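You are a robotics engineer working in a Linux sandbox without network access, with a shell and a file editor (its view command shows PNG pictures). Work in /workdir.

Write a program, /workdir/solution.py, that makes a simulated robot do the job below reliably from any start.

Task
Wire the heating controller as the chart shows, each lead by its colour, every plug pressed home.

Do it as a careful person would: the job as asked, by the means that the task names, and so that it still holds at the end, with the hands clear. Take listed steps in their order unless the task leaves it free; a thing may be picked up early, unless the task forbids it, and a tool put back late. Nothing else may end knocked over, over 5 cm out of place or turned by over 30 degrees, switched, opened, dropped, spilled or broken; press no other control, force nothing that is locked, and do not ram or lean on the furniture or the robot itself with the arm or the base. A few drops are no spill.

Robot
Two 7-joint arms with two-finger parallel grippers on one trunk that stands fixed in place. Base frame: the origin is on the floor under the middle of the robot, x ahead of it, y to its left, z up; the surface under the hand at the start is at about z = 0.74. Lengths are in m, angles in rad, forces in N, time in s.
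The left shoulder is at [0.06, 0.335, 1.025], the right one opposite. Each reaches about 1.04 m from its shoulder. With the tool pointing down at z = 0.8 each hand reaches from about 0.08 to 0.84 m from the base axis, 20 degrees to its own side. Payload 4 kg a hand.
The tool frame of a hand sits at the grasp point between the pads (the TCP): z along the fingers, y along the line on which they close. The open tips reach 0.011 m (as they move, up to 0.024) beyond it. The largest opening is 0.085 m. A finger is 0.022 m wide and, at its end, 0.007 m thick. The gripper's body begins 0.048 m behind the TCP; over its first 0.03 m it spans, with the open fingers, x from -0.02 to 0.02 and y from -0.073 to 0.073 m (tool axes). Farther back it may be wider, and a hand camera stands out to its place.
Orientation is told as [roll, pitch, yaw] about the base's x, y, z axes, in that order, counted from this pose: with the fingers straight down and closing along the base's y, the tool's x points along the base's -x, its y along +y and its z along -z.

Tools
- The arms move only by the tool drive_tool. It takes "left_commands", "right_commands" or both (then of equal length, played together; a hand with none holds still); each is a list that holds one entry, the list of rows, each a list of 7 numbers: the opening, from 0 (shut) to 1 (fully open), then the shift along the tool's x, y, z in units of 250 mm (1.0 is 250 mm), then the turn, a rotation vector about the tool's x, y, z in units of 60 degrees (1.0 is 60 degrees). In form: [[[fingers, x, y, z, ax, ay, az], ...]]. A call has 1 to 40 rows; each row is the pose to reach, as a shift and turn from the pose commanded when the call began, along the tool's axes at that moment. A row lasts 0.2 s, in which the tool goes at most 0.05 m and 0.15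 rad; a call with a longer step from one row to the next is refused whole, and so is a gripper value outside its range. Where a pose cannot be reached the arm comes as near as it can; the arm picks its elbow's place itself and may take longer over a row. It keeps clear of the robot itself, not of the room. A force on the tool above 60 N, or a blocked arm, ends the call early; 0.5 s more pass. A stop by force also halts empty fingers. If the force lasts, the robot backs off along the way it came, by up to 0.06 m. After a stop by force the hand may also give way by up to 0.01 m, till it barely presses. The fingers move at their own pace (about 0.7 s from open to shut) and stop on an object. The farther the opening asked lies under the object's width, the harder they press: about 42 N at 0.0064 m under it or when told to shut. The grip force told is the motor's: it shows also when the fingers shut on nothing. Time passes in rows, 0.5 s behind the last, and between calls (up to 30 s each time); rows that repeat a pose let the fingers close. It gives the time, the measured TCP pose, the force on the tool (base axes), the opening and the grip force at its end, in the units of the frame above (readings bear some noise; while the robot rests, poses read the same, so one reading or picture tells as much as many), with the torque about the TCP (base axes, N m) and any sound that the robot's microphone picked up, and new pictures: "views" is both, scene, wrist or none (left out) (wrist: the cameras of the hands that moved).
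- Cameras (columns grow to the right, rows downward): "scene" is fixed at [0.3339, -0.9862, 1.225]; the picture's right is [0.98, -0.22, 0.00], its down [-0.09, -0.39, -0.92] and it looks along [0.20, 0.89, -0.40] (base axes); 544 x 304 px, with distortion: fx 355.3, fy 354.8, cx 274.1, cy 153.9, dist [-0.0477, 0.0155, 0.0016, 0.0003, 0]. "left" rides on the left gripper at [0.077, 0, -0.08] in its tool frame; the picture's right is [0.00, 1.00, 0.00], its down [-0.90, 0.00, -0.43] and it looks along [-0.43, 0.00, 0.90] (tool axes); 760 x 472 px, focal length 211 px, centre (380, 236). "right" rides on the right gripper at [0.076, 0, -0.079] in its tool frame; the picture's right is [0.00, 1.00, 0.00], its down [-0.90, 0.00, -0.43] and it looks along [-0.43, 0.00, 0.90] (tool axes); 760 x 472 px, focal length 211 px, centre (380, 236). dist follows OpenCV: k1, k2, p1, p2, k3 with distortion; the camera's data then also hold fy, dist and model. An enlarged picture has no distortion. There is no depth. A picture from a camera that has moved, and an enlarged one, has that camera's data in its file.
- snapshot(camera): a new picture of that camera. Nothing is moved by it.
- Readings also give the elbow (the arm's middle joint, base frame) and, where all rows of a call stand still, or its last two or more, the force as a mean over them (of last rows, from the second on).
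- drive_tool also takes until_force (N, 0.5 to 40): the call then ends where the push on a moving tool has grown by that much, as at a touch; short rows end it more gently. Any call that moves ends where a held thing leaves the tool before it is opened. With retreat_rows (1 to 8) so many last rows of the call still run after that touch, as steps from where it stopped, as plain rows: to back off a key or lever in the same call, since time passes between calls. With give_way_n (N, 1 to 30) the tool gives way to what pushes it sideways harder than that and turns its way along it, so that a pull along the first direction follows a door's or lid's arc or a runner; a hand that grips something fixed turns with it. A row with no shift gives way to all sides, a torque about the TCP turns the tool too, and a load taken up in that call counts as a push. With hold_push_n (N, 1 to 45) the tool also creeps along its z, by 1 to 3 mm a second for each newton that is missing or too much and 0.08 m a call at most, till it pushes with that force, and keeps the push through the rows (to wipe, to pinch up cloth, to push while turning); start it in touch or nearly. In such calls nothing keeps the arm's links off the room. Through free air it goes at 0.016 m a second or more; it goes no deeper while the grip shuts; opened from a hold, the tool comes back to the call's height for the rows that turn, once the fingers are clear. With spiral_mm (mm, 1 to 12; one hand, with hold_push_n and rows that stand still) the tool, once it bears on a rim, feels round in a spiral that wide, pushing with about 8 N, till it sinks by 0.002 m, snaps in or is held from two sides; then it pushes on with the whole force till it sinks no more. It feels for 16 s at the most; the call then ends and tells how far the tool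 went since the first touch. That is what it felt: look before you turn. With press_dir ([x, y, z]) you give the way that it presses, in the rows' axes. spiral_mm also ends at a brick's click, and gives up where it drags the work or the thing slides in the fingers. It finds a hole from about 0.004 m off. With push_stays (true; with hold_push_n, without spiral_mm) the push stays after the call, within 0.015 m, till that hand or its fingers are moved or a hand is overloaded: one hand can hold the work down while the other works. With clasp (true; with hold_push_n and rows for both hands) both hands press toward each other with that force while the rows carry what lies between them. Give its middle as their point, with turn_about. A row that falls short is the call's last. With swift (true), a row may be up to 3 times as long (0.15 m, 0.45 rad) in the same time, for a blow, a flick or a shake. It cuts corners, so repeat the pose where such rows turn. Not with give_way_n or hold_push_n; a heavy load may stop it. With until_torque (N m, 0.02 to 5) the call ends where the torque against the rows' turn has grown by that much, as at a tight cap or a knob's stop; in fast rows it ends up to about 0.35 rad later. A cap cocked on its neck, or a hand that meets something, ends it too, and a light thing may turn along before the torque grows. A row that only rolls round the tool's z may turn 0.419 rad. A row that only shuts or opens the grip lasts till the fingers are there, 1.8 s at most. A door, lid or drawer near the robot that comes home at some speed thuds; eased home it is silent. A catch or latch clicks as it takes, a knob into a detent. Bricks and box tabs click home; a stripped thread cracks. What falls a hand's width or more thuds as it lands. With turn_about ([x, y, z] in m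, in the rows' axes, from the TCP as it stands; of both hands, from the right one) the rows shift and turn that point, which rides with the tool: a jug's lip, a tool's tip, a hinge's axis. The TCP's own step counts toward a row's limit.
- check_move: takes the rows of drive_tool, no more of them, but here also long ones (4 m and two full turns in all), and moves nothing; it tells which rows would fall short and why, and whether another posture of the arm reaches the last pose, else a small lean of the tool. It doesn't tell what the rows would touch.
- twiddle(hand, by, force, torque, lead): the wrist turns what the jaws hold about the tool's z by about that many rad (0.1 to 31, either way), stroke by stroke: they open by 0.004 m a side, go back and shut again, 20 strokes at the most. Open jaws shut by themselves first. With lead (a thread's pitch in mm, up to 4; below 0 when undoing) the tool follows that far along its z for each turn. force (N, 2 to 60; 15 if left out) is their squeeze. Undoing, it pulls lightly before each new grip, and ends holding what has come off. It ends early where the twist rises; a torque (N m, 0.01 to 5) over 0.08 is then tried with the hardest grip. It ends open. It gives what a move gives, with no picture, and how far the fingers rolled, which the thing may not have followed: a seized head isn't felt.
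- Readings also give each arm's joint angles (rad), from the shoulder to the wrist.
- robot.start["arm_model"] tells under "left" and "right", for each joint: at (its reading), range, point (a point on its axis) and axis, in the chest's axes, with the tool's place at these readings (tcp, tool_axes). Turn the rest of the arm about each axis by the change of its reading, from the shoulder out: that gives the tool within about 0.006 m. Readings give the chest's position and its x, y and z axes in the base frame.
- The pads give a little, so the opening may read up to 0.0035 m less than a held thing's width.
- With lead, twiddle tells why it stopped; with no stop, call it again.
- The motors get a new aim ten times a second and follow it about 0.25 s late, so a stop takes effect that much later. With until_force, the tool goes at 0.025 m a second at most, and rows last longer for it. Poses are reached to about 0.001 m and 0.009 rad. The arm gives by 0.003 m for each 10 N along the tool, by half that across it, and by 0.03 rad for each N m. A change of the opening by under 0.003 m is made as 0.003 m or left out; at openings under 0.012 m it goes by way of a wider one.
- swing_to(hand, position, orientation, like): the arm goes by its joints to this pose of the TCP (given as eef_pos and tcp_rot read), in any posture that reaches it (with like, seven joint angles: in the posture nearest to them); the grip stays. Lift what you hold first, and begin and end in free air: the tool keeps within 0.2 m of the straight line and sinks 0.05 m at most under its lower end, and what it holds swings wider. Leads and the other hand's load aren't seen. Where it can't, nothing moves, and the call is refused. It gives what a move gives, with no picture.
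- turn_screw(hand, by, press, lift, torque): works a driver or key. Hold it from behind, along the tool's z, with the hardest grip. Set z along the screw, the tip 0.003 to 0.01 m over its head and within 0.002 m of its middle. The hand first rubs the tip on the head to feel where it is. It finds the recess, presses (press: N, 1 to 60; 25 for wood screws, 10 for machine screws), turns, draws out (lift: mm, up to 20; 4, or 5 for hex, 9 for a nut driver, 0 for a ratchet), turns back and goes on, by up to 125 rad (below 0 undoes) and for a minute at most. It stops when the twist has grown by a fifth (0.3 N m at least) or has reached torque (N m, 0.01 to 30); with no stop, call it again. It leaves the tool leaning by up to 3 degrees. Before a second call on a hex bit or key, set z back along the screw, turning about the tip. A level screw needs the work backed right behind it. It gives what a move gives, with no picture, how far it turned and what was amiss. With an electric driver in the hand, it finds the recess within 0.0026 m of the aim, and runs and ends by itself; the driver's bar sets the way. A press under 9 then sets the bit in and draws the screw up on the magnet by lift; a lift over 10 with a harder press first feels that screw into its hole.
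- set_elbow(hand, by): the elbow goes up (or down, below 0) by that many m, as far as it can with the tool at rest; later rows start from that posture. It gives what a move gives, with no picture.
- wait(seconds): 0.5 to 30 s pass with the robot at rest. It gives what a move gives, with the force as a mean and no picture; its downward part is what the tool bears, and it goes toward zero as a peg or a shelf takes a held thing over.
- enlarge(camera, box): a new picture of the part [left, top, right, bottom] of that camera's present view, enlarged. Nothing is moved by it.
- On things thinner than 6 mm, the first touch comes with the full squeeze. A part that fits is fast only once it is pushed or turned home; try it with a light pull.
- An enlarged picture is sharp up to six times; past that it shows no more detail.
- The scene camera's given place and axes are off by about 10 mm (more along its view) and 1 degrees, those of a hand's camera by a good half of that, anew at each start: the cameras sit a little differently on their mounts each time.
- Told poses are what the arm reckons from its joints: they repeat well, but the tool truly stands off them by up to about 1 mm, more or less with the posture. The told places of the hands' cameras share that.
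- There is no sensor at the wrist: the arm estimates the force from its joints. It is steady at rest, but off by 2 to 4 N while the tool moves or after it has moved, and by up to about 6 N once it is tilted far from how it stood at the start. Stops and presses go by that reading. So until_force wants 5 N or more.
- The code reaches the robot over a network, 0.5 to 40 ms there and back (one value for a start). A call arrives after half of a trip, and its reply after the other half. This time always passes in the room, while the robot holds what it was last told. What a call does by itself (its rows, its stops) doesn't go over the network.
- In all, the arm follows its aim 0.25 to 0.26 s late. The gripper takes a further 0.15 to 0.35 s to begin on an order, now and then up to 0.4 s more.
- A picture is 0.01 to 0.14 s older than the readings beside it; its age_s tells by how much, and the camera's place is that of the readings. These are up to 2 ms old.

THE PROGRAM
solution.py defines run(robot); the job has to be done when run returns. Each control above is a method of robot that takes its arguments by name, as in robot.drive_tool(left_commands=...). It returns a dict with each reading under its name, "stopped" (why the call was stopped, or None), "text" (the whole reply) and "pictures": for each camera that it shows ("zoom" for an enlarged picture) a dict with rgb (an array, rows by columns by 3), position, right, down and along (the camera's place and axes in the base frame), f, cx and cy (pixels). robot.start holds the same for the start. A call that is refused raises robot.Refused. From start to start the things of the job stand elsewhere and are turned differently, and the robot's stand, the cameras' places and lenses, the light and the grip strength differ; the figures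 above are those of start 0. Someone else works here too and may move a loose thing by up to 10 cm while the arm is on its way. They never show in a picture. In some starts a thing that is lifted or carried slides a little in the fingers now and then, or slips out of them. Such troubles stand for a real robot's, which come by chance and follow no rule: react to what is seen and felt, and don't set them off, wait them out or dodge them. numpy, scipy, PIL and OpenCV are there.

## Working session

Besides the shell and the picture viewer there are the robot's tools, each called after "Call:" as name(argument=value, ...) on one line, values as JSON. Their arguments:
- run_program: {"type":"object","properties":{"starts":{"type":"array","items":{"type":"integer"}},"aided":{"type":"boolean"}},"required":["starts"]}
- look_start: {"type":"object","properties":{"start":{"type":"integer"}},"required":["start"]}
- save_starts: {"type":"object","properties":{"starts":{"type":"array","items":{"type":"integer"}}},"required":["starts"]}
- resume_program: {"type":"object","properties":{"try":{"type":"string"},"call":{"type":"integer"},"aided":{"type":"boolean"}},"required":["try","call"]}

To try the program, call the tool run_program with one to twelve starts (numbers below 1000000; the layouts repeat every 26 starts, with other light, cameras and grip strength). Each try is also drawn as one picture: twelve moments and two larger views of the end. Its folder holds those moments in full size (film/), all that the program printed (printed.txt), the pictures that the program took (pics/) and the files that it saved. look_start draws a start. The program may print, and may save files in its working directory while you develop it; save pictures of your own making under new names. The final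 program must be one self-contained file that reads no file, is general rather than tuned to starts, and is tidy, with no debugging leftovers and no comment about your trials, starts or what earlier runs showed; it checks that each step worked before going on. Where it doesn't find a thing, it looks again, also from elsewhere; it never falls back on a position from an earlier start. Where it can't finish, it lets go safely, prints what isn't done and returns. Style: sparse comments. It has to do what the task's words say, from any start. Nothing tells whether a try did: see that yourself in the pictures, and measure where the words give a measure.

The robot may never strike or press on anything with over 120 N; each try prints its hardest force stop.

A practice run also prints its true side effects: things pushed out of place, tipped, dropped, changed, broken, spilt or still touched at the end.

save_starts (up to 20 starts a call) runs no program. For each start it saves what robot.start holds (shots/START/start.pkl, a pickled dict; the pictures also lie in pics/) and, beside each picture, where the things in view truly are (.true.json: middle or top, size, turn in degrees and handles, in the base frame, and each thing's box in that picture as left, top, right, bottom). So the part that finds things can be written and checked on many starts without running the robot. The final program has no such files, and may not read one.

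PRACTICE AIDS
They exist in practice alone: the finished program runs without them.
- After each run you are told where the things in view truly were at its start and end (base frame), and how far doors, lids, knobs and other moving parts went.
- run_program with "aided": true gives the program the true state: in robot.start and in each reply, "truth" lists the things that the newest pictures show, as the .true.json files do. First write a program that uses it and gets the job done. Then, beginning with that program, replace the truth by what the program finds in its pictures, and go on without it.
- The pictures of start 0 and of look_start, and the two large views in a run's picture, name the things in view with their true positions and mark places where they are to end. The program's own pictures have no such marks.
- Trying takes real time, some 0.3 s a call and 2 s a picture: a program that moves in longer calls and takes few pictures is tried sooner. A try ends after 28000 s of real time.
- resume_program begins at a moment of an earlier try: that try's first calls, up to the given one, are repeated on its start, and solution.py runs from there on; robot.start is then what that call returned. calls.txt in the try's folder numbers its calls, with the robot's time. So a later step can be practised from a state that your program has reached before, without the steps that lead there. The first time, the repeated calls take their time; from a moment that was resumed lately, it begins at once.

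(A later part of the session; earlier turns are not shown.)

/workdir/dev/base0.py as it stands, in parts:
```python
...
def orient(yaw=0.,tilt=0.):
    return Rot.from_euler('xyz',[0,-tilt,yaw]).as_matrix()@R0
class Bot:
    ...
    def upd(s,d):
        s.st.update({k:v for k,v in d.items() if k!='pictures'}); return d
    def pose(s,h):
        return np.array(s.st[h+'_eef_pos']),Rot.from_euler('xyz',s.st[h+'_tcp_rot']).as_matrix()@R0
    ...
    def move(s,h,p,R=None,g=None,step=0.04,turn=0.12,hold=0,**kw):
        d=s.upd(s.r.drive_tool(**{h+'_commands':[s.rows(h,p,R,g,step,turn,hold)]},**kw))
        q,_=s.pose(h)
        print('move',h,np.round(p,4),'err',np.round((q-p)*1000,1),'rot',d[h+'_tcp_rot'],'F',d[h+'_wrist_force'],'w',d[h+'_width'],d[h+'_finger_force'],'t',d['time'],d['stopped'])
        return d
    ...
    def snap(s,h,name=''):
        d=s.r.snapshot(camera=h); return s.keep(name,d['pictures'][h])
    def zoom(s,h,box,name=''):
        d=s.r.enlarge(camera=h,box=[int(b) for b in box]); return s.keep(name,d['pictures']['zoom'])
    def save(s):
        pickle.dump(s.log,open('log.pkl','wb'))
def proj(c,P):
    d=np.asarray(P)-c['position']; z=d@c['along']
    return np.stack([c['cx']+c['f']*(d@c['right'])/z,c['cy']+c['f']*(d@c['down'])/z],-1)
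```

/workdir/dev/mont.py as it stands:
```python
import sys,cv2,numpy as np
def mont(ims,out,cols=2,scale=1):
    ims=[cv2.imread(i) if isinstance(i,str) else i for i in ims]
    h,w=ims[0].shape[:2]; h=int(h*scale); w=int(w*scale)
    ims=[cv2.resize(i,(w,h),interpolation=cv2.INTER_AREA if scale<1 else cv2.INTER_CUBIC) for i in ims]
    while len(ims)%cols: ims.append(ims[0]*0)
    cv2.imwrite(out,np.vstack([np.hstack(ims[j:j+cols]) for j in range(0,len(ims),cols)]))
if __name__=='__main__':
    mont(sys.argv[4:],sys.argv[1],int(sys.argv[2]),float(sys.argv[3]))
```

View /workdir/tmp/a.png

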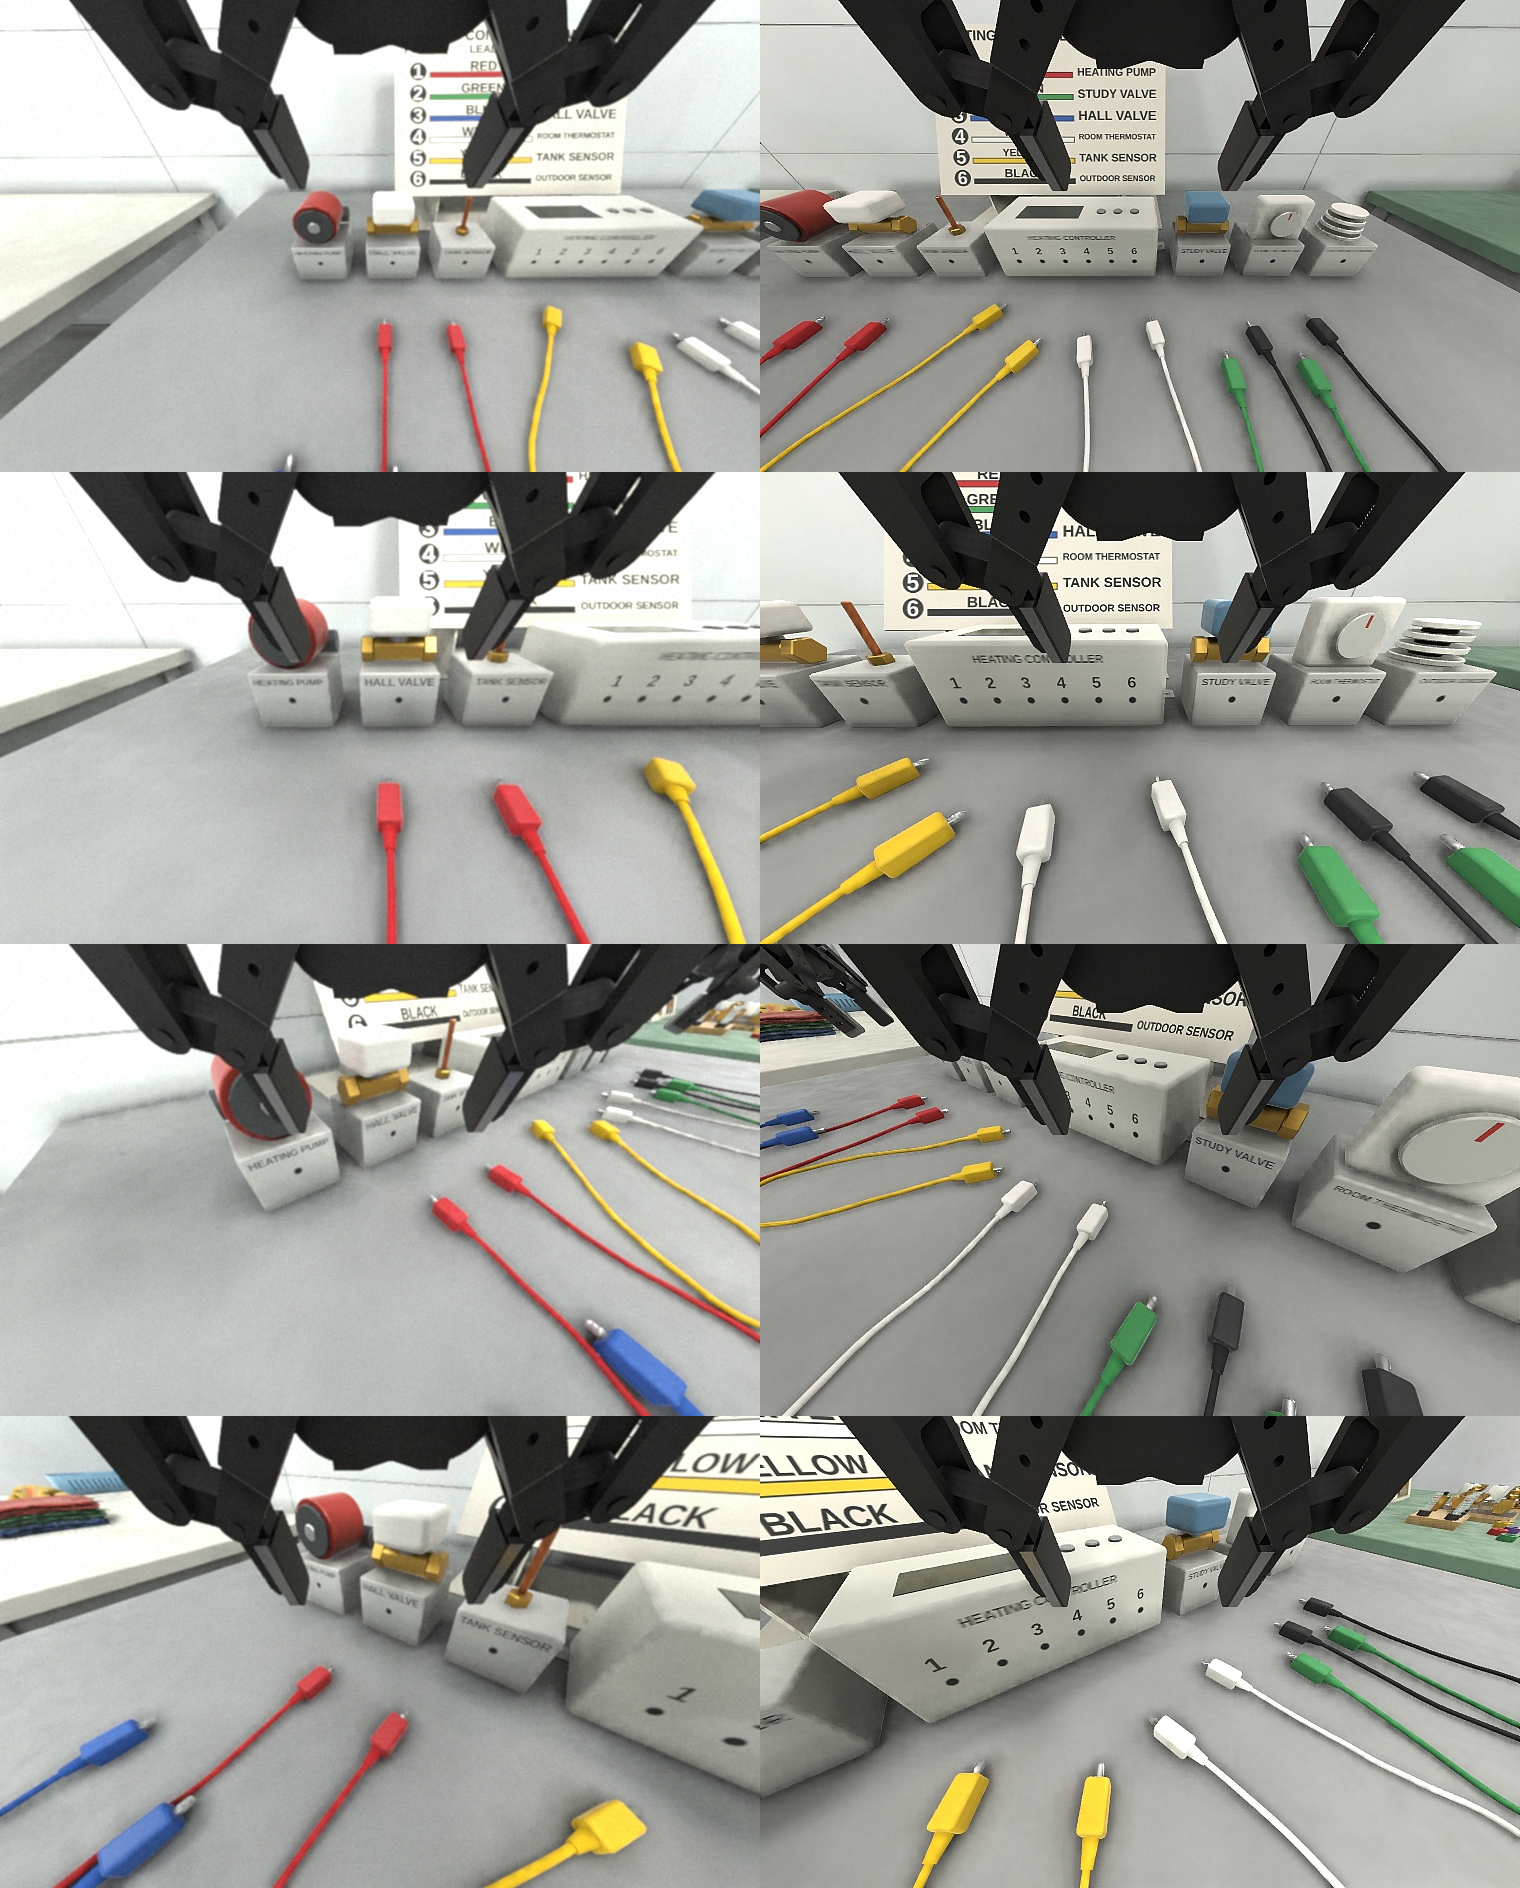

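```bash
cd /workdir; cat > dev/ba0.py <<'EOF'
import pickle,sys,cv2,numpy as np
sys.path.insert(0,'dev')
from base0 import *
from scipy import ndimage as ndi
from scipy.optimize import least_squares
def spots(p,rad):
    g=np.log(p['rgb'].astype(np.float32).mean(2)+8)
    out=[]
    for s in rad:
        a=cv2.GaussianBlur(g,(0,0),s*0.6)
        r=int(round(s*2.2+1))
        k=np.zeros((2*r+1,2*r+1),np.uint8); cv2.circle(k,(r,r),r,1,1)
        ring=cv2.erode(cv2.GaussianBlur(g,(0,0),0.7),k)
        out.append(ring-a)
    sc=np.max(out,0); best=np.argmax(out,0)
    mx=(sc==cv2.dilate(sc,np.ones((7,7))))&(sc>0.15)
    res=[]
    for v,u in zip(*np.nonzero(mx)):
        r=int(round(rad[best[v,u]]*2.2+1))
        if u<r or v<r or u>=760-r or v>=472-r: continue
        G=p['rgb'][v-r:v+r+1,u-r:u+r+1].astype(float).mean(2)
        yy,xx=np.mgrid[-r:r+1,-r:r+1]; m=xx**2+yy**2<=r*r
        bg=np.median(G[m&(xx**2+yy**2>(r-1.5)**2)]); w=np.clip(bg-G-0.25*(bg-G.min()),0,None)*m
        res.append([u+(w*xx).sum()/w.sum(),v+(w*yy).sum()/w.sum(),sc[v,u]])
    return np.array(res)
def ray(c,uv):
    uv=np.asarray(uv,float)
    return c['along']+(uv[...,:1]-c['cx'])/c['f']*c['right']+(uv[...,1:2]-c['cy'])/c['f']*c['down']
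def hit(c,uv,z):
    d=ray(c,uv); return c['position']+d*((z-c['position'][2])/d[...,2:3])
if __name__=='__main__':
  np.set_printoptions(precision=4,suppress=True,linewidth=200)
  for st in (0,1,2):
    L=pickle.load(open(f'runs/004_start{st}/log.pkl','rb'))
    for n,p,s in L[4:8]:
        if n in('left','right'):
            S=spots(p,[1.2,1.8,2.6,3.6]); P=hit(p,S[:,:2]+.5,0.77); k=(P[:,0]>0.6)&(P[:,0]<0.76)&(S[:,2]>0.25)
            P=np.c_[P[k],S[k,2]]; print(st,n); print(P[np.argsort(P[:,1])][:,[0,1,3]].T)
EOF
python3 dev/ba0.py
```

```text
0 left
[[ 0.7426  0.6845  0.7271  0.7177  0.7407  0.6836  0.7178  0.6829  0.682   0.6813  0.679   0.6766  0.6742]
 [-0.2447 -0.2296 -0.2222 -0.205  -0.1945 -0.1917 -0.1616 -0.1542 -0.1168 -0.0799  0.0269  0.1365  0.2431]
 [ 0.2701  0.5579  0.2627  0.3003  0.3359  0.5192  0.2909  0.7151  0.8255  0.9171  0.9526  0.9979  0.9564]]
0 right
[[ 0.67    0.7097  0.6491  0.672   0.7121  0.7053  0.7107  0.7147  0.674   0.6797  0.6759  0.7159  0.6766  0.7171  0.6773  0.7172  0.678   0.7186  0.6786  0.73    0.6794  0.7195  0.7194  0.6813
   0.7235  0.7217]
 [-0.5215 -0.4797 -0.4366 -0.4256 -0.3743 -0.358  -0.3534 -0.3374 -0.3283 -0.2693 -0.2345 -0.2269 -0.2024 -0.1877 -0.1701 -0.1495 -0.1377 -0.1095 -0.1052 -0.1003 -0.0724 -0.0692 -0.0303  0.0245
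   0.057   0.1155]
 [ 0.9919  0.2668  0.2508  1.1163  0.2709  0.2566  0.4081  0.306   1.2198  0.5427  0.7148  0.5051  0.9842  0.4326  1.1209  0.5292  1.1131  0.4121  1.1639  0.4515  1.1373  0.4757  0.3634  0.8112
   0.2708  0.2559]]
1 left
[[ 0.6901  0.6895  0.689   0.6882  0.6876  0.6861  0.6843  0.6827]
 [-0.1863 -0.1483 -0.1107 -0.0729 -0.0356  0.0727  0.1846  0.2945]
 [ 0.4313  0.4705  0.5363  0.6201  0.6458  0.8221  0.7212  0.8538]]
1 right
[[ 0.7145  0.7388  0.7364  0.6863  0.739   0.739   0.6859  0.7375  0.7244  0.7318  0.7284  0.734   0.7389  0.7264  0.6854  0.7391  0.7281  0.7437  0.6849  0.7318  0.6848  0.7318  0.6846  0.7308
   0.6844  0.7312  0.6842  0.684   0.7304  0.7443  0.7295  0.6836  0.7299  0.7273]
 [-0.622  -0.5649 -0.5497 -0.5078 -0.4939 -0.4832 -0.3993 -0.3539 -0.3316 -0.3277 -0.3183 -0.3093 -0.3024 -0.2968 -0.2908 -0.2858 -0.2743 -0.23   -0.1874 -0.1847 -0.1523 -0.1412 -0.1171 -0.0987
  -0.082  -0.0548 -0.0469 -0.0119 -0.011   0.0005  0.0317  0.0914  0.1562  0.188 ]
 [ 0.2712  0.4699  0.4971  1.0031  0.4621  0.2807  1.1602  0.4846  0.8742  0.2646  0.2549  0.3698  0.5899  0.393   1.2156  0.7527  0.2729  0.4465  1.2027  0.7063  1.0836  0.5798  1.0859  0.608
   1.0985  0.5145  1.0435  1.1212  0.5002  0.3606  0.4352  0.862   0.3316  0.3823]]
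2 left
[[ 0.6746  0.6752  0.6755  0.6759  0.6763  0.6768  0.6778  0.6791  0.6803]
 [-0.0858 -0.0519 -0.0176  0.0167  0.0511  0.0854  0.1873  0.2949  0.4032]
 [ 0.5895  0.6407  0.7051  0.763   0.7556  0.835   0.8401  0.766   0.7998]]
2 right
[[ 0.6806  0.6811  0.6815  0.6818  0.727   0.682   0.6821  0.6822  0.7285  0.6823  0.6824  0.6827]
 [-0.3906 -0.2843 -0.1771 -0.0745 -0.0537 -0.0394 -0.0043  0.0308  0.0329  0.0661  0.1013  0.2055]
 [ 0.9351  0.9144  0.9568  0.9061  0.2686  0.9162  1.1793  0.8722  0.3001  0.8069  0.7282  0.5092]]
```

```bash
cd /workdir; cat > dev/ba1.py <<'EOF'
import sys
sys.path.insert(0,'dev')
from ba0 import *
np.set_printoptions(precision=4,suppress=True,linewidth=200)
def corr(c,x):
    A=np.c_[c['right'],c['down'],c['along']]
    B=A@Rot.from_rotvec(x[3:6]).as_matrix()
    return dict(c,position=c['position']+A@x[:3],right=B[:,0],down=B[:,1],along=B[:,2],f=c['f']*(1+x[6]))
pat=np.array([.397,.292,.187,.085,.051,.017,-.017,-.051,-.085,-.187,-.292,-.397])
for st,y0,x0 in((0,-.153,.678),(1,-.10,.685),(2,0.006,.68)):
    L=pickle.load(open(f'runs/004_start{st}/log.pkl','rb'))
    X=np.c_[np.full(12,x0),pat+y0,np.full(12,.77)]
    S=[spots(p,[1.2,1.8,2.6,3.6] if n[-1]!='z' else [2.4,3.6,5,7,10]) for n,p,s in L]
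    cal={'left':np.zeros(7),'right':np.zeros(7)}
    for it,tol in enumerate((0.014,0.012,0.006,0.003,0.002)):
        obs=[]
        for i,(n,p,s) in enumerate(L):
            if it<1 and i>7: continue
            h=n.rstrip('z'); c=corr(p,cal[h]); U=proj(c,X); dist=(X-c['position'])@c['along']
            SS=S[i][S[i][:,2]>0.4]
            for j in range(12):
                if dist[j]<0.03 or dist[j]>0.35 or len(SS)==0: continue
                e=np.hypot(*(SS[:,:2]+.5-U[j]).T)*dist[j]/c['f']; k=e.argmin()
                if e[k]<tol: obs.append((i,j,SS[k,:2]+.5,dist[j]/c['f']))
        def res(v):
            cs=[corr(p,v[:7] if n[0]=='l' else v[7:14]) for n,p,s in L]; Y=v[14:].reshape(12,3)
            r=[(proj(cs[i],Y[j])-u)*w*1000 for i,j,u,w in obs]
            return np.r_[np.ravel(r),v[:3]/.006*.3,v[3:6]/.012*.3,v[6]/.02*.3,v[7:10]/.006*.3,v[10:13]/.012*.3,v[13]/.02*.3,(Y-X).ravel()]
        o=least_squares(res,np.r_[cal['left'],cal['right'],X.ravel()],loss='soft_l1',f_scale=.5)
        cal={'left':o.x[:7],'right':o.x[7:14]}; X=o.x[14:].reshape(12,3)
    r=o.fun[:2*len(obs)].reshape(-1,2)
    print(st,len(obs),'rms mm',r.std(0)); print(cal['left']);print(cal['right']); print(X.T); print(np.linalg.norm(np.diff(X,axis=0),axis=1))
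    for i in range(len(L)):
        k=[m for m,ob in enumerate(obs) if ob[0]==i]
        if k: print('  ',L[i][0],len(k),r[k].mean(0).round(2),r[k].std(0).round(2))
    pickle.dump((cal,X),open(f'tmp/cal{st}.pkl','wb'))
EOF
python3 dev/ba1.py
```

```text
0 118 rms mm [0.1234 0.0887]
[ 0.002   0.0045  0.0033  0.0051  0.0066  0.0121 -0.0005]
[-0.0034  0.0014 -0.0153 -0.0092  0.0038 -0.0092 -0.0002]
[[ 0.6754  0.6753  0.6754  0.6754  0.6754  0.6754  0.6753  0.6754  0.6754  0.6752  0.675   0.675 ]
 [ 0.2448  0.1399  0.0351 -0.0648 -0.0988 -0.1328 -0.1668 -0.2008 -0.2349 -0.335  -0.44   -0.5451]
 [ 0.7748  0.7747  0.7743  0.7741  0.7741  0.774   0.774   0.7739  0.7738  0.7739  0.7739  0.7738]]
[0.1048 0.1049 0.0999 0.034  0.034  0.034  0.034  0.034  0.1001 0.105  0.1051]
   left 9 [-0.04  0.01] [0.08 0.06]
   leftz 5 [-0.04 -0.07] [0.04 0.01]
   right 12 [-0.04  0.01] [0.08 0.08]
   rightz 9 [-0.05 -0.01] [0.02 0.03]
   left 8 [0.23 0.  ] [0.08 0.04]
   leftz 3 [ 0.31 -0.03] [0.03 0.03]
   right 10 [ 0.07 -0.04] [0.09 0.07]
   rightz 7 [ 0.07 -0.07] [0.1  0.03]
   left 3 [-0.02  0.02] [0.02 0.01]
   leftz 3 [-0.05 -0.01] [0.03 0.01]
   right 5 [-0.07  0.13] [0.06 0.06]
   rightz 5 [-0.06  0.13] [0.04 0.04]
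   left 3 [-0.14 -0.13] [0.03 0.08]
   leftz 2 [-0.11 -0.11] [0.06 0.06]
   right 7 [-0.05  0.1 ] [0.04 0.02]
   rightz 6 [-0.09  0.05] [0.03 0.02]
   left 6 [-0.13  0.1 ] [0.06 0.07]
   leftz 3 [-0.11  0.09] [0.   0.05]
   right 7 [ 0.14 -0.09] [0.04 0.03]
   rightz 5 [ 0.08 -0.15] [0.03 0.02]
1 100 rms mm [0.5772 0.516 ]
[ 0.0073 -0.0092  0.0253 -0.0383 -0.0271  0.0016 -0.1456]
[ 0.0022 -0.0032 -0.0042 -0.0066 -0.0014  0.0001 -0.0009]
[[ 0.6725  0.6726  0.6713  0.674   0.6774  0.675   0.673   0.6743  0.6729  0.6736  0.6737  0.6754]
 [ 0.2944  0.1874  0.0813 -0.0154 -0.0475 -0.0833 -0.1181 -0.1518 -0.1859 -0.2856 -0.3901 -0.4966]
 [ 0.7732  0.7759  0.7754  0.7734  0.7707  0.7727  0.7744  0.7736  0.7748  0.7745  0.7747  0.7739]]
[0.1071 0.1061 0.0968 0.0324 0.0359 0.0349 0.0337 0.0342 0.0997 0.1045 0.1065]
   left 4 [0.08 0.23] [0.58 0.33]
   leftz 3 [-0.31  0.11] [0.12 0.39]
   right 12 [0.01 0.16] [0.18 0.48]
   rightz 8 [ 0.04 -0.1 ] [0.07 0.15]
   left 4 [-0.02 -0.55] [0.59 1.57]
   leftz 3 [0.99 0.5 ] [1.29 0.84]
   right 10 [-0.16  0.03] [0.35 0.41]
   rightz 7 [-0.24 -0.1 ] [0.32 0.39]
   left 2 [ 0.17 -0.18] [0.06 0.7 ]
   leftz 2 [ 0.15 -0.19] [0.05 0.72]
   right 6 [0.06 0.14] [0.4  0.13]
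   rightz 4 [-0.11  0.13] [0.32 0.14]
   left 2 [ 0.59 -0.51] [0.68 0.33]
   leftz 2 [ 0.54 -0.57] [0.67 0.35]
   right 7 [ 0.13 -0.07] [0.67 0.25]
   rightz 6 [ 0.19 -0.08] [0.74 0.24]
   left 2 [-0.97  0.16] [0.92 0.12]
   leftz 2 [-1.    0.18] [0.91 0.12]
   right 8 [ 0.05 -0.07] [0.22 0.1 ]
   rightz 6 [ 0.15 -0.04] [0.15 0.09]
2 109 rms mm [0.2678 0.1387]
[-0.0046  0.0026  0.0001  0.0011  0.0043 -0.0065 -0.006 ]
[-0.0068  0.0039 -0.0029  0.0119 -0.004  -0.0029  0.0015]
[[ 0.6743  0.6747  0.6749  0.6748  0.6746  0.6745  0.6743  0.6746  0.6746  0.6747  0.6752  0.6761]
 [ 0.3951  0.2899  0.1844  0.084   0.05    0.0162 -0.0176 -0.0514 -0.0852 -0.1846 -0.2891 -0.3952]
 [ 0.7747  0.7746  0.7746  0.7748  0.775   0.7752  0.7754  0.7751  0.7751  0.7754  0.7752  0.7747]]
[0.1052 0.1056 0.1004 0.034  0.0339 0.0338 0.0338 0.0337 0.0994 0.1044 0.1062]
   left 8 [ 0.06 -0.02] [0.22 0.05]
   leftz 7 [-0.02 -0.05] [0.08 0.04]
   right 9 [ 0.08 -0.13] [0.2  0.08]
   rightz 9 [ 0.15 -0.13] [0.19 0.07]
   left 9 [-0.27 -0.01] [0.26 0.08]
   leftz 4 [-0.14 -0.12] [0.14 0.01]
   right 10 [-0.32  0.07] [0.24 0.06]
   rightz 5 [-0.25  0.09] [0.19 0.05]
   left 3 [-0.06 -0.09] [0.06 0.02]
   leftz 3 [ 0.   -0.11] [0.08 0.02]
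   right 4 [ 0.16 -0.05] [0.22 0.23]
   rightz 4 [ 0.19 -0.14] [0.28 0.23]
   left 5 [0.24 0.2 ] [0.15 0.02]
   leftz 3 [0.17 0.16] [0.11 0.03]
   right 6 [0.03 0.06] [0.13 0.13]
   rightz 4 [0.16 0.09] [0.04 0.13]
   left 5 [0.14 0.06] [0.07 0.1 ]
   leftz 3 [0.03 0.01] [0.03 0.06]
   right 5 [0.02 0.13] [0.43 0.11]
   rightz 3 [-0.02  0.16] [0.3  0.09]
```

```bash
cd /workdir; cat > dev/meas.py <<'EOF'
import sys
sys.path.insert(0,'dev')
from ba0 import *
from mont import mont
def corr(c,x):
    A=np.c_[c['right'],c['down'],c['along']]
    B=A@Rot.from_rotvec(x[3:6]).as_matrix()
    return dict(c,position=c['position']+A@x[:3],right=B[:,0],down=B[:,1],along=B[:,2])
cal,X=pickle.load(open('tmp/cal0.pkl','rb'))
L={n:p for n,p,s in pickle.load(open('runs/003_start0/log.pkl','rb'))}
ims=[]
a=np.radians(-29); e1=np.array([np.cos(a),np.sin(a),0]); e2=np.array([-np.sin(a),np.cos(a),0])
for n in('d2','e2'):
  for z in(0.755,0.7475):
    c=corr(L[n],cal['left'])
    u,v=np.meshgrid((np.arange(800)-400+.5)*1e-4,(np.arange(400)-200+.5)*1e-4)
    P=np.array([.534,.108,z])+u[...,None]*e1-v[...,None]*e2
    U=(proj(c,P)-.5).astype(np.float32)
    im=cv2.remap(c['rgb'],U[...,0],U[...,1],cv2.INTER_LINEAR)[...,::-1].copy()
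    im=cv2.convertScaleAbs(im,alpha=1.5)
    for k in range(0,800,50): cv2.line(im,(k,0),(k,400),(0,255,0) if k!=400 else (255,255,0),1)
    for k in range(0,400,50): cv2.line(im,(0,k),(800,k),(0,255,0) if k!=200 else (255,255,0),1)
    ims.append(im)
mont(ims,'tmp/a.png',2)
EOF
python3 dev/meas.py
```

```text
(no output)
```

View /workdir/tmp/a.png

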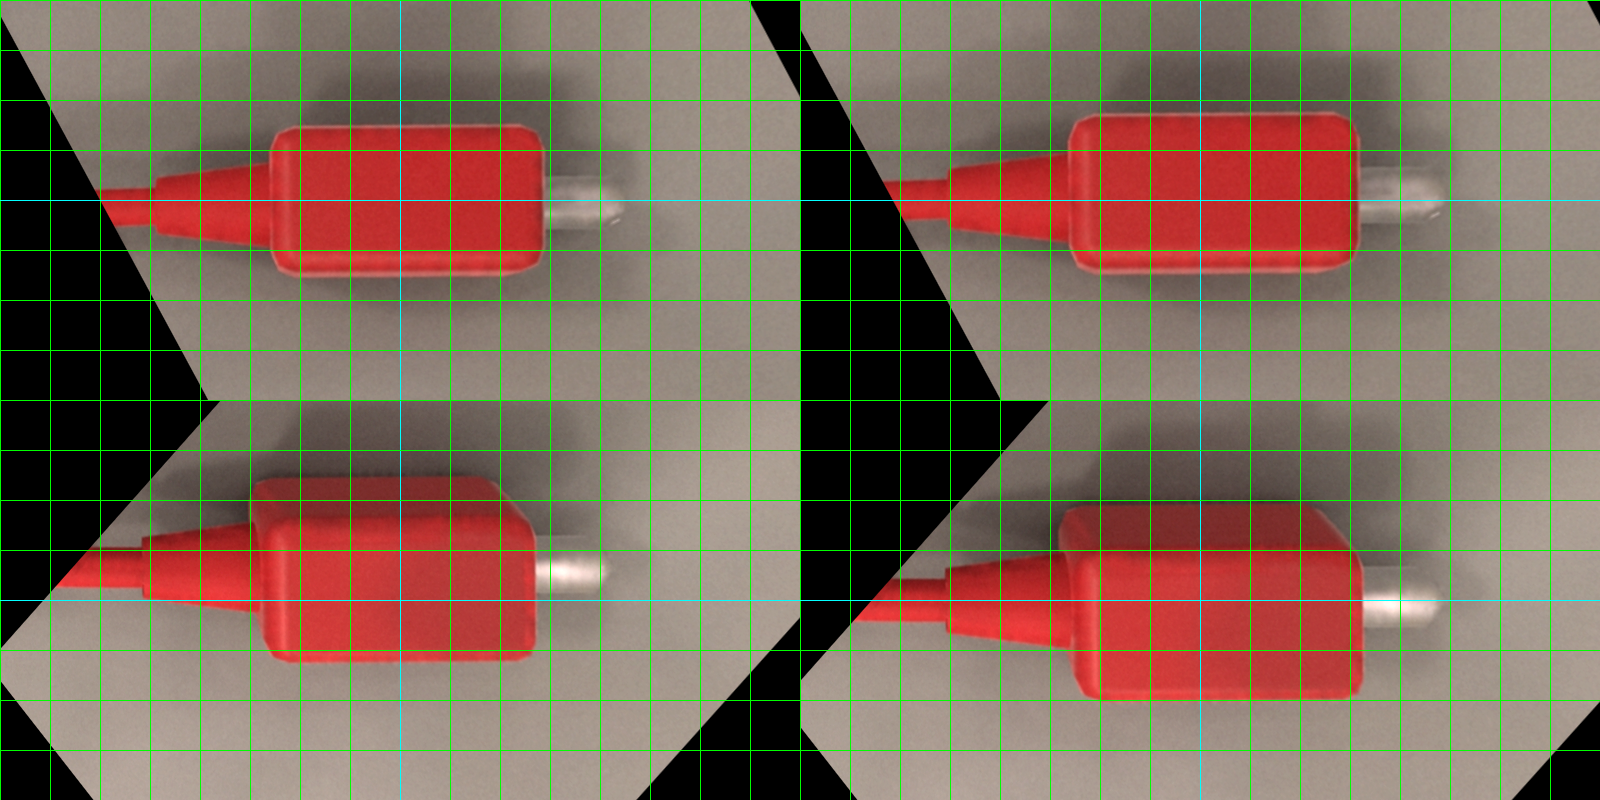

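```bash
cd /workdir; cat dev/base0.py > solution.py; cat >> solution.py <<'EOF'
def run(robot):
    b=Bot(robot); D=np.radians
    tilt=D(15); h='right'
    def tcp(body,yaw):
        R=orient(yaw,tilt); tip=np.array(body)+[0,0,-0.0075+0.002+0.011*np.sin(tilt)]
        return tip-0.024*R[:,2],R
    def plugs(name):
        return [(t['centre'],t['yaw']+90,t['tilt']) for t in b.st['truth'] if t['name']==name+' lead plug']
    def look(n):
        c=b.snap(h,n); b.zoom(h,[317,190,443,268],n+'z'); print(plugs('yellow'))
    yaw=D(36); body=np.array([.568,-.082,.7475])+0.001*np.array([np.cos(yaw),np.sin(yaw),0])
    p,R=tcp(body,yaw)
    b.move('left',[0.5,0.25,0.95],orient(0,D(20)))
    b.move(h,p+[0,0,0.04],R,g=0.35,hold=2); look('over')
    b.move(h,p,R,step=0.02,hold=2); look('down')
    b.move(h,p,R,g=0,hold=5); look('shut')
    b.move(h,p+[0,0,0.05],R,step=0.02,hold=1); look('up')
    S=np.array([0.6754,-0.2008,0.774])
    p,R=tcp(S-[0.014+0.009+0.005,0,0],0)
    b.move(h,p+[-0.02,0,0.03],R,step=0.02,hold=1); look('front')
    b.move(h,p,R,step=0.02,hold=2); look('front2')
    for k in range(10):
        d=b.move(h,p+[0.002*(k+1),0,0],R,hold=2)
        print(d['text'].split('chest axes')[1][50:], [k for k in d if 'sound' in k], d['right_ft_torque'])
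        if d['right_wrist_force'][0]<-30: break
    print(d['text'])
    look('in')
    q,R=b.pose(h)
    b.move(h,q,R,g=0.27,hold=4); look('open')
    b.move(h,q+[-0.01,0,0.06],R,step=0.02,hold=1); look('away')
    b.move(h,[0.55,-0.15,0.98],orient(0,0),g=1); look('high')
    b.save()
EOF
```

```text
(no output)
```

Call:
run_program(starts=[0], aided=true)

```text
start 0: the program ran to its end; ended at 26 s after 38 calls; force stops 0; side effects: none; picture: runs/005_start0/film.png
truly, at the start (base frame, m): red lead middle [0.4, 0.135, 0.743]; red lead plug middle [0.534, 0.108, 0.747], turned -119.0 degrees; red lead plug middle [0.496, 0.038, 0.747], turned -119.0 degrees; blue lead middle [0.393, 0.259, 0.743]; blue lead plug middle [0.53, 0.264, 0.747], turned -105.0 degrees; blue lead plug middle [0.51, 0.187, 0.747], turned -105.0 degrees; yellow lead middle [0.438, -0.127, 0.743]; yellow lead plug middle [0.521, -0.017, 0.747], turned -54.0 degrees; yellow lead plug middle [0.568, -0.082, 0.747], turned -54.0 degrees; green lead middle [0.477, -0.408, 0.745]; green lead plug middle [0.599, -0.349, 0.747], turned -82.0 degrees; green lead plug middle [0.61, -0.428, 0.747], turned -82.0 degrees; white lead middle [0.49, -0.238, 0.743]; white lead plug middle [0.6, -0.155, 0.747], turned -70.0 degrees; white lead plug middle [0.627, -0.23, 0.747], turned -70.0 degrees; black lead middle [0.356, -0.373, 0.742]
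truly, at the end (base frame, m): red lead middle [0.4, 0.135, 0.743]; red lead plug middle [0.534, 0.108, 0.747], turned -119.0 degrees; red lead plug middle [0.496, 0.038, 0.747], turned -119.0 degrees; blue lead middle [0.393, 0.259, 0.743]; blue lead plug middle [0.53, 0.264, 0.747], turned -105.0 degrees; blue lead plug middle [0.51, 0.187, 0.747], turned -105.0 degrees; yellow lead middle [0.48, -0.162, 0.749]; yellow lead plug middle [0.521, -0.017, 0.747], turned -53.0 degrees; yellow lead plug middle [0.656, -0.201, 0.773], turned -91.0 degrees; green lead middle [0.477, -0.408, 0.745]; green lead plug middle [0.599, -0.349, 0.747], turned -82.0 degrees; green lead plug middle [0.61, -0.428, 0.747], turned -82.0 degrees; white lead middle [0.49, -0.238, 0.743]; white lead plug middle [0.6, -0.155, 0.747], turned -70.0 degrees; white lead plug middle [0.627, -0.23, 0.747], turned -70.0 degrees; black lead middle [0.356, -0.373, 0.742]
 err [-0.5 -0.2 -0.7] rot [-0.002, -0.26, 0.0] F [0.4, -1.3, -1.8] w 0.0147 42.1 t 15.4 None
0]] [] [0.23, 0.48, 0.11]
move right [ 0.6492 -0.2008  0.7945] err [-1.4 -0.4 -0.4] rot [-0.002, -0.257, 0.0] F [-2.0, -2.2, -1.8] w 0.0147 41.6 t 16.5 None
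0.0, 1.0]] [] [0.17, 0.52, 0.03]
move right [ 0.6512 -0.2008  0.7945] err [-2.4 -0.4 -0.4] rot [0.001, -0.255, -0.004] F [-6.1, -3.2, -1.6] w 0.0147 41.9 t 17.6 None
0.0, 1.0]] [] [0.2, 0.8, 0.04]
move right [ 0.6532 -0.2008  0.7945] err [-4.2 -0.6 -0.3] rot [0.002, -0.255, 0.004] F [-13.8, -4.5, 0.6] w 0.0147 41.4 t 18.7 None
4, -0.0001, 1.0]] [] [0.2, 0.76, -0.08]
move right [ 0.6552 -0.2008  0.7945] err [-4.9 -0.5 -0.1] rot [-0.005, -0.25, 0.002] F [-23.0, -6.1, 1.7] w 0.0147 41.9 t 19.8 None
6, -0.0001, 1.0]] [] [-0.04, 0.81, -0.11]
move right [ 0.6572 -0.2008  0.7945] err [-6.  -0.1 -0.1] rot [-0.01, -0.251, 0.0] F [-35.2, -8.7, 5.5] w 0.0147 41.2 t 20.9 None
 -0.0001, 1.0]] [] [0.01, 0.99, -0.2]
time: 20.9
left_eef_pos: [0.499, 0.2498, 0.9508]
left_tcp_rot: [-0.002, -0.351, 0.005]
left_wrist_force: [0.7, -0.7, 1.0]
left_mean force: [0.75, -0.77, 1.01]
left_ft_torque: [0.02, 0.16, 0.08]
left_width: 0.0851
left_finger_force: 0.0
left_joint angles: [-0.332, 0.309, -0.705, 1.986, 0.525, 0.642, 2.438]
left_elbow: [0.1748, 0.3771, 1.4269]
right_eef_pos: [0.6512, -0.2009, 0.7944]
right_tcp_rot: [-0.01, -0.251, 0.0]
right_wrist_force: [-35.2, -8.7, 5.5]
right_mean force: [-35.02, -8.96, 5.55]
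right_ft_torque: [0.01, 0.99, -0.2]
right_width: 0.0147
right_finger_force: 41.2
right_joint angles: [-0.199, 1.005, -0.846, 1.503, 1.091, 0.881, 2.122]
right_elbow: [0.4039, -0.4071, 1.2539]
right joints allow a turn about the tool's z of: [6.283, -1.047]
chest position: [-0.001, 0.0001, 1.025]
chest axes: [[1.0, 0.0, 0.001], [0.0, 1.0, 0.0001], [-0.001, -0.0001, 1.0]]
[([0.521, -0.017, 0.747], 36.0, 90), ([0.656, -0.201, 0.771], 0.0, 98)]
move right [ 0.6512 -0.2009  0.7944] err [7.2 2.9 1.3] rot [0.0, -0.27, -0.002] F [-20.8, -3.7, 3.3] w 0.0228 0.0 t 22.9 None
[([0.521, -0.017, 0.747], 37.0, 90), ([0.656, -0.201, 0.773], -1.0, 94)]
move right [ 0.6412 -0.2009  0.8544] err [10.5 -0.9  1. ] rot [-0.004, -0.276, 0.002] F [1.5, -1.5, -1.8] w 0.0228 0.0 t 24.5 None
[([0.521, -0.017, 0.747], 37.0, 90), ([0.656, -0.201, 0.773], -1.0, 94)]
move right [ 0.55 -0.15  0.98] err [ 0.5 -0.4 -0.3] rot [0.0, 0.002, 0.0] F [1.5, -0.8, -2.0] w 0.0849 0.0 t 26.1 None
[([0.521, -0.017, 0.747], 37.0, 90), ([0.656, -0.201, 0.773], -1.0, 94)]
```

```bash
cd /workdir; head -36 runs/005_start0/printed.txt; python3 -c "
import pickle,sys,cv2
sys.path.insert(0,'dev')
from mont import mont
L=pickle.load(open('runs/005_start0/log.pkl','rb'))
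D={n:p['rgb'][::-1,::-1,::-1] for n,p,s in L}
mont([D[k] for k in ['over','down','shutz','upz','front2','front2z','in','inz','openz','away','awayz','high']],'tmp/a.png',3,.8)
"
```

```text
move left [0.5  0.25 0.95] err [-0.1 -1.2 -0.1] rot [-0.003, -0.351, 0.005] F [0.6, -1.3, 2.1] w 0.0851 0.2 t 1.3 None
move right [ 0.5638 -0.0851  0.808 ] err [-0.2  0.1 -0.6] rot [-0.004, -0.262, 0.628] F [2.6, -2.2, -0.6] w 0.0292 0.0 t 3.9 None
[([0.521, -0.017, 0.747], 36.0, 90), ([0.568, -0.082, 0.747], 36.0, 90)]
move right [ 0.5638 -0.0851  0.768 ] err [-0.1  0.2  0.5] rot [-0.002, -0.26, 0.63] F [1.5, -2.3, 1.3] w 0.0292 0.0 t 5.2 None
[([0.521, -0.017, 0.747], 36.0, 90), ([0.568, -0.082, 0.747], 36.0, 90)]
move right [ 0.5638 -0.0851  0.768 ] err [-0.1  0.2  0.5] rot [-0.002, -0.26, 0.63] F [1.3, -2.3, 1.2] w 0.0147 41.5 t 7.0 None
[([0.521, -0.017, 0.747], 36.0, 90), ([0.568, -0.082, 0.748], 36.0, 90)]
move right [ 0.5638 -0.0851  0.818 ] err [ 0.9 -0.6 -0.6] rot [0.005, -0.267, 0.627] F [0.9, -0.5, -1.2] w 0.0147 41.3 t 8.4 None
[([0.521, -0.017, 0.747], 36.0, 90), ([0.569, -0.082, 0.795], 36.0, 95)]
move right [ 0.6212 -0.2008  0.8245] err [-0.4 -0.4  0.2] rot [0.002, -0.258, -0.002] F [-0.3, 1.4, -3.3] w 0.0147 41.3 t 10.6 None
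[([0.521, -0.017, 0.747], 36.0, 90), ([0.626, -0.201, 0.801], 0.0, 98)]
move right [ 0.6412 -0.2008  0.7945] err [ 0.   0.  -0.2] rot [-0.002, -0.262, 0.0] F [1.2, -1.3, -1.6] w 0.0147 41.5 t 11.9 None
[([0.521, -0.017, 0.747], 36.0, 90), ([0.647, -0.201, 0.771], 0.0, 99)]
move right [ 0.6432 -0.2008  0.7945] err [ 0.1  0.5 -0.3] rot [0.0, -0.262, 0.0] F [0.8, -1.1, -1.0] w 0.0147 41.8 t 13.1 None
0]] [] [0.04, 0.33, 0.1]
move right [ 0.6452 -0.2008  0.7945] err [0.1 0.2 0.7] rot [0.0, -0.262, 0.0] F [0.6, -1.5, -1.4] w 0.0147 41.6 t 14.2 None
0]] [] [0.17, 0.25, -0.01]
move right [ 0.6472 -0.2008  0.7945] err [-0.5 -0.2 -0.7] rot [-0.002, -0.26, 0.0] F [0.4, -1.3, -1.8] w 0.0147 42.1 t 15.4 None
0]] [] [0.23, 0.48, 0.11]
move right [ 0.6492 -0.2008  0.7945] err [-1.4 -0.4 -0.4] rot [-0.002, -0.257, 0.0] F [-2.0, -2.2, -1.8] w 0.0147 41.6 t 16.5 None
0.0, 1.0]] [] [0.17, 0.52, 0.03]
move right [ 0.6512 -0.2008  0.7945] err [-2.4 -0.4 -0.4] rot [0.001, -0.255, -0.004] F [-6.1, -3.2, -1.6] w 0.0147 41.9 t 17.6 None
0.0, 1.0]] [] [0.2, 0.8, 0.04]
move right [ 0.6532 -0.2008  0.7945] err [-4.2 -0.6 -0.3] rot [0.002, -0.255, 0.004] F [-13.8, -4.5, 0.6] w 0.0147 41.4 t 18.7 None
4, -0.0001, 1.0]] [] [0.2, 0.76, -0.08]
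move right [ 0.6552 -0.2008  0.7945] err [-4.9 -0.5 -0.1] rot [-0.005, -0.25, 0.002] F [-23.0, -6.1, 1.7] w 0.0147 41.9 t 19.8 None
6, -0.0001, 1.0]] [] [-0.04, 0.81, -0.11]
move right [ 0.6572 -0.2008  0.7945] err [-6.  -0.1 -0.1] rot [-0.01, -0.251, 0.0] F [-35.2, -8.7, 5.5] w 0.0147 41.2 t 20.9 None
 -0.0001, 1.0]] [] [0.01, 0.99, -0.2]
time: 20.9
left_eef_pos: [0.499, 0.2498, 0.9508]
left_tcp_rot: [-0.002, -0.351, 0.005]
left_wrist_force: [0.7, -0.7, 1.0]
left_mean force: [0.75, -0.77, 1.01]
left_ft_torque: [0.02, 0.16, 0.08]
left_width: 0.0851
```

View /workdir/tmp/a.png

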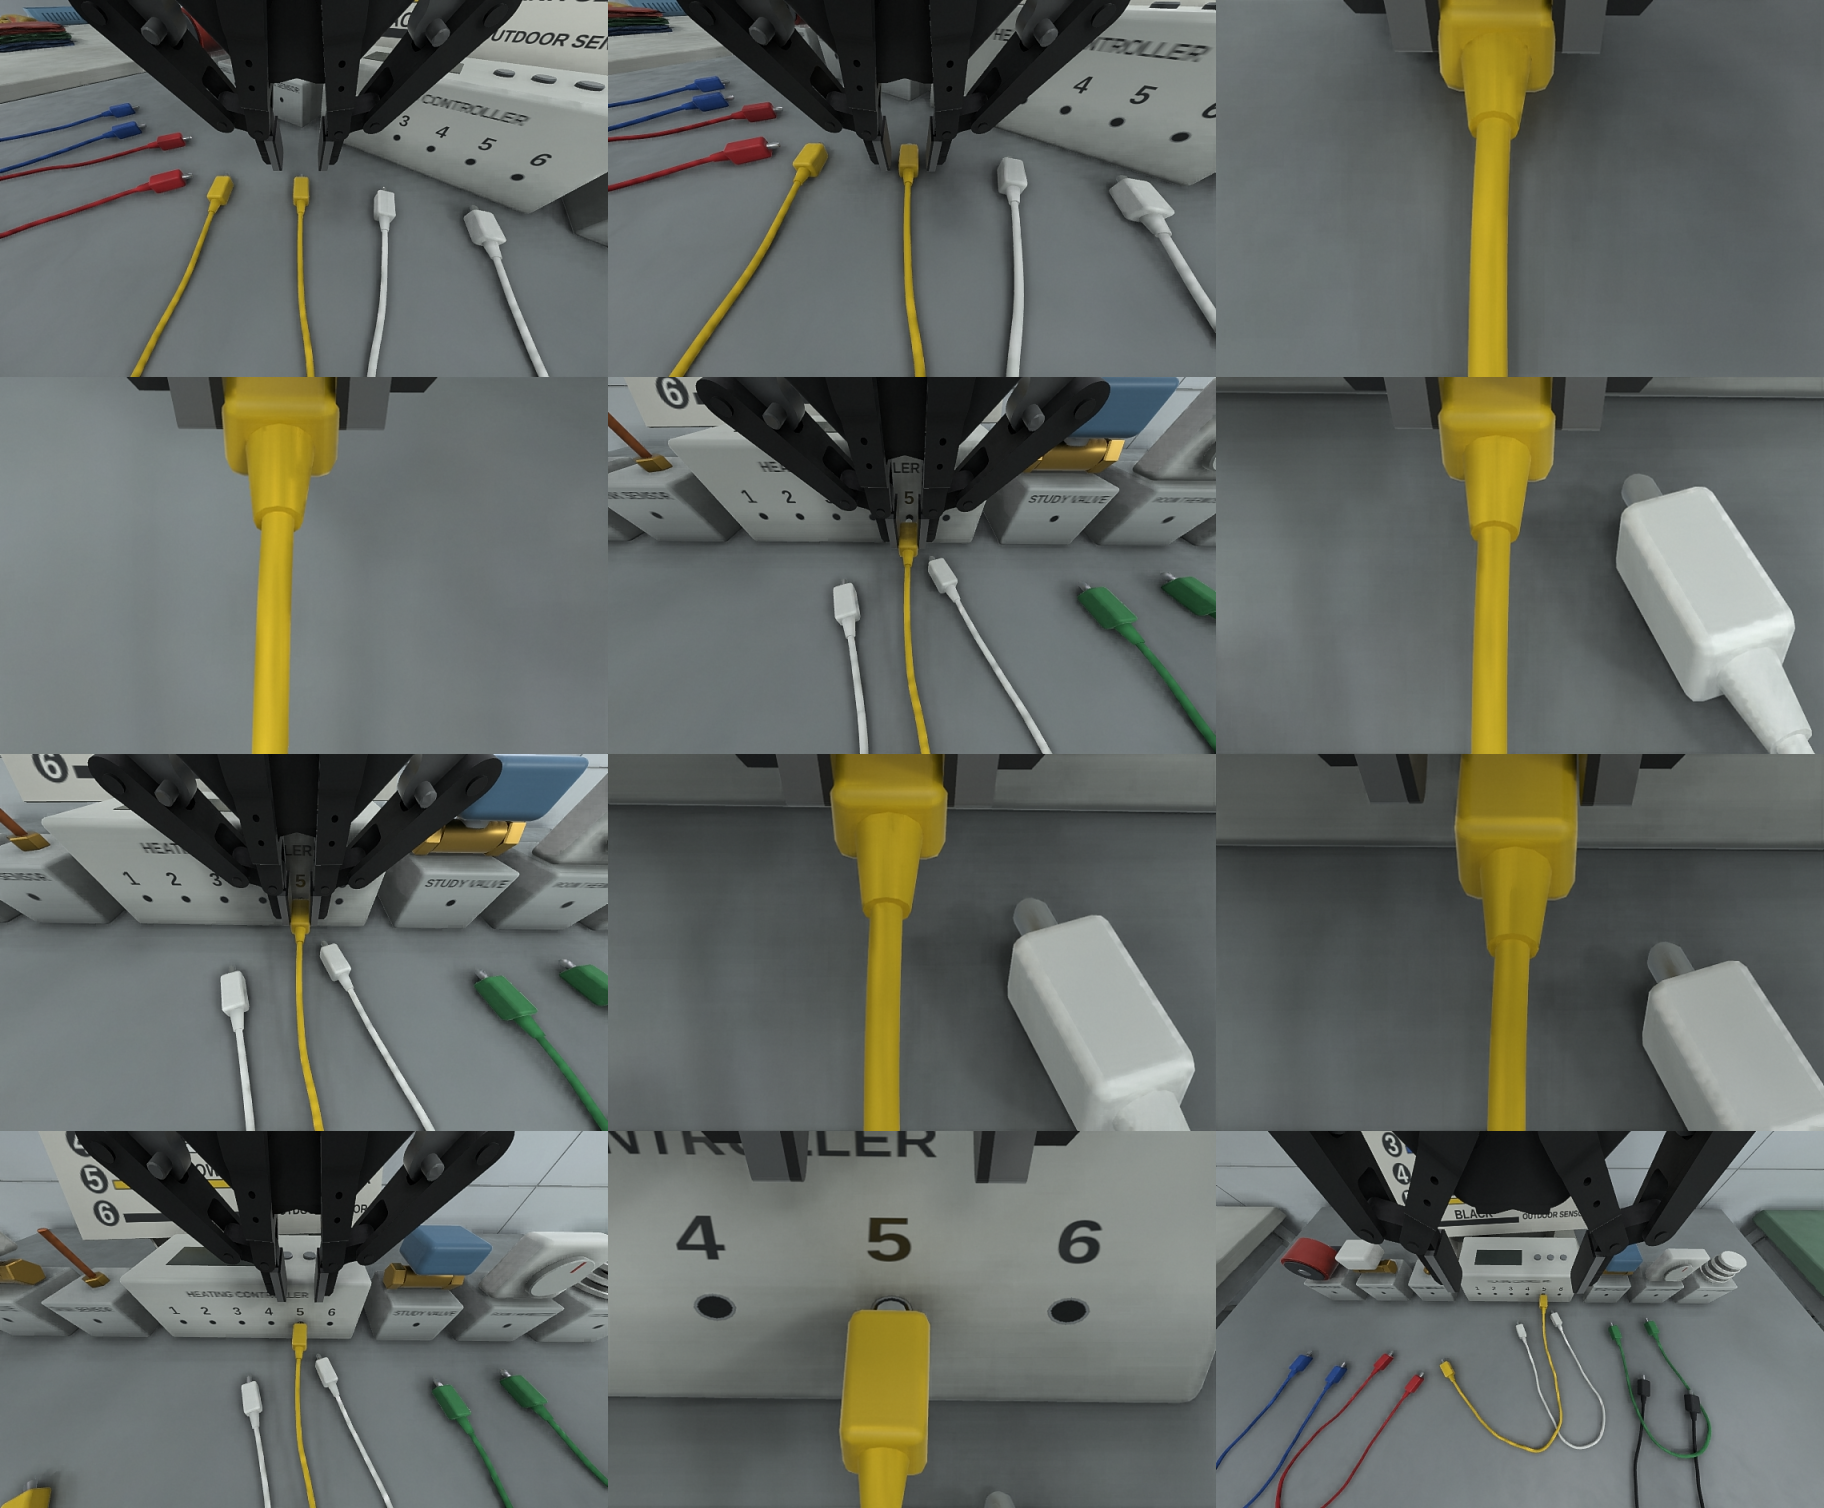

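```bash
cd /workdir; cat dev/base0.py > solution.py; cat >> solution.py <<'EOF'
def run(robot):
    b=Bot(robot); D=np.radians
    h='left'
    b.move('right',[0.5,-0.35,0.95],orient(0,D(20)))
    for g in (0.17,0.28,0.4):
        b.move(h,[0.6,0.19,0.772],orient(0,0),g=g,hold=5)
        b.move(h,[0.6,0.19,0.75],orient(0,0),step=0.001,until_force=5)
    b.move(h,[0.6,0.19,0.80],orient(0,0))
    def plugs(name):
        return [(t['centre'],t['yaw']+90,t['tilt']) for t in b.st['truth'] if t['name']==name+' lead plug']
    def look(n,col):
        b.zoom(h,[317,235,443,313],n+'z'); print(n,plugs(col))
    for col,c,yaw,tilt,clear,dx in(('red',[.534,.108],-29,0,0.0,0),('red',[.496,.038],-29,15,0,0),('blue',[.53,.264],-15,0,0.004,0),('blue',[.51,.187],-15,0,0.0,-0.004)):
        yaw=D(yaw);tilt=D(tilt)
        body=np.array(c+[.7475])+(0.001+dx)*np.array([np.cos(yaw),np.sin(yaw),0])
        R=orient(yaw,tilt); tip=body+[0,0,-0.0075+clear+0.011*np.sin(tilt)]
        p=tip-0.023*R[:,2]
        b.move(h,p+[0,0,0.04],R,g=0.3,hold=2)
        b.move(h,p,R,step=0.02,hold=2)
        b.move(h,p,R,g=0,hold=5); look('shut',col)
        b.move(h,p+[0,0,0.05],R,step=0.02,hold=1); look('up',col)
        b.upd(robot.wait(seconds=5)); look('up5',col)
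        b.move(h,p+[0.08,0,0.05],R,step=0.02,hold=1); look('fw',col)
        b.upd(robot.wait(seconds=10)); look('up15',col)
        b.move(h,p+[0,0,0.002],R,step=0.02,hold=1)
        b.move(h,p+[0,0,0.002],R,g=0.3,hold=4)
        b.move(h,p+[0,0,0.04],R)
    b.save()
EOF
```

```text
(no output)
```

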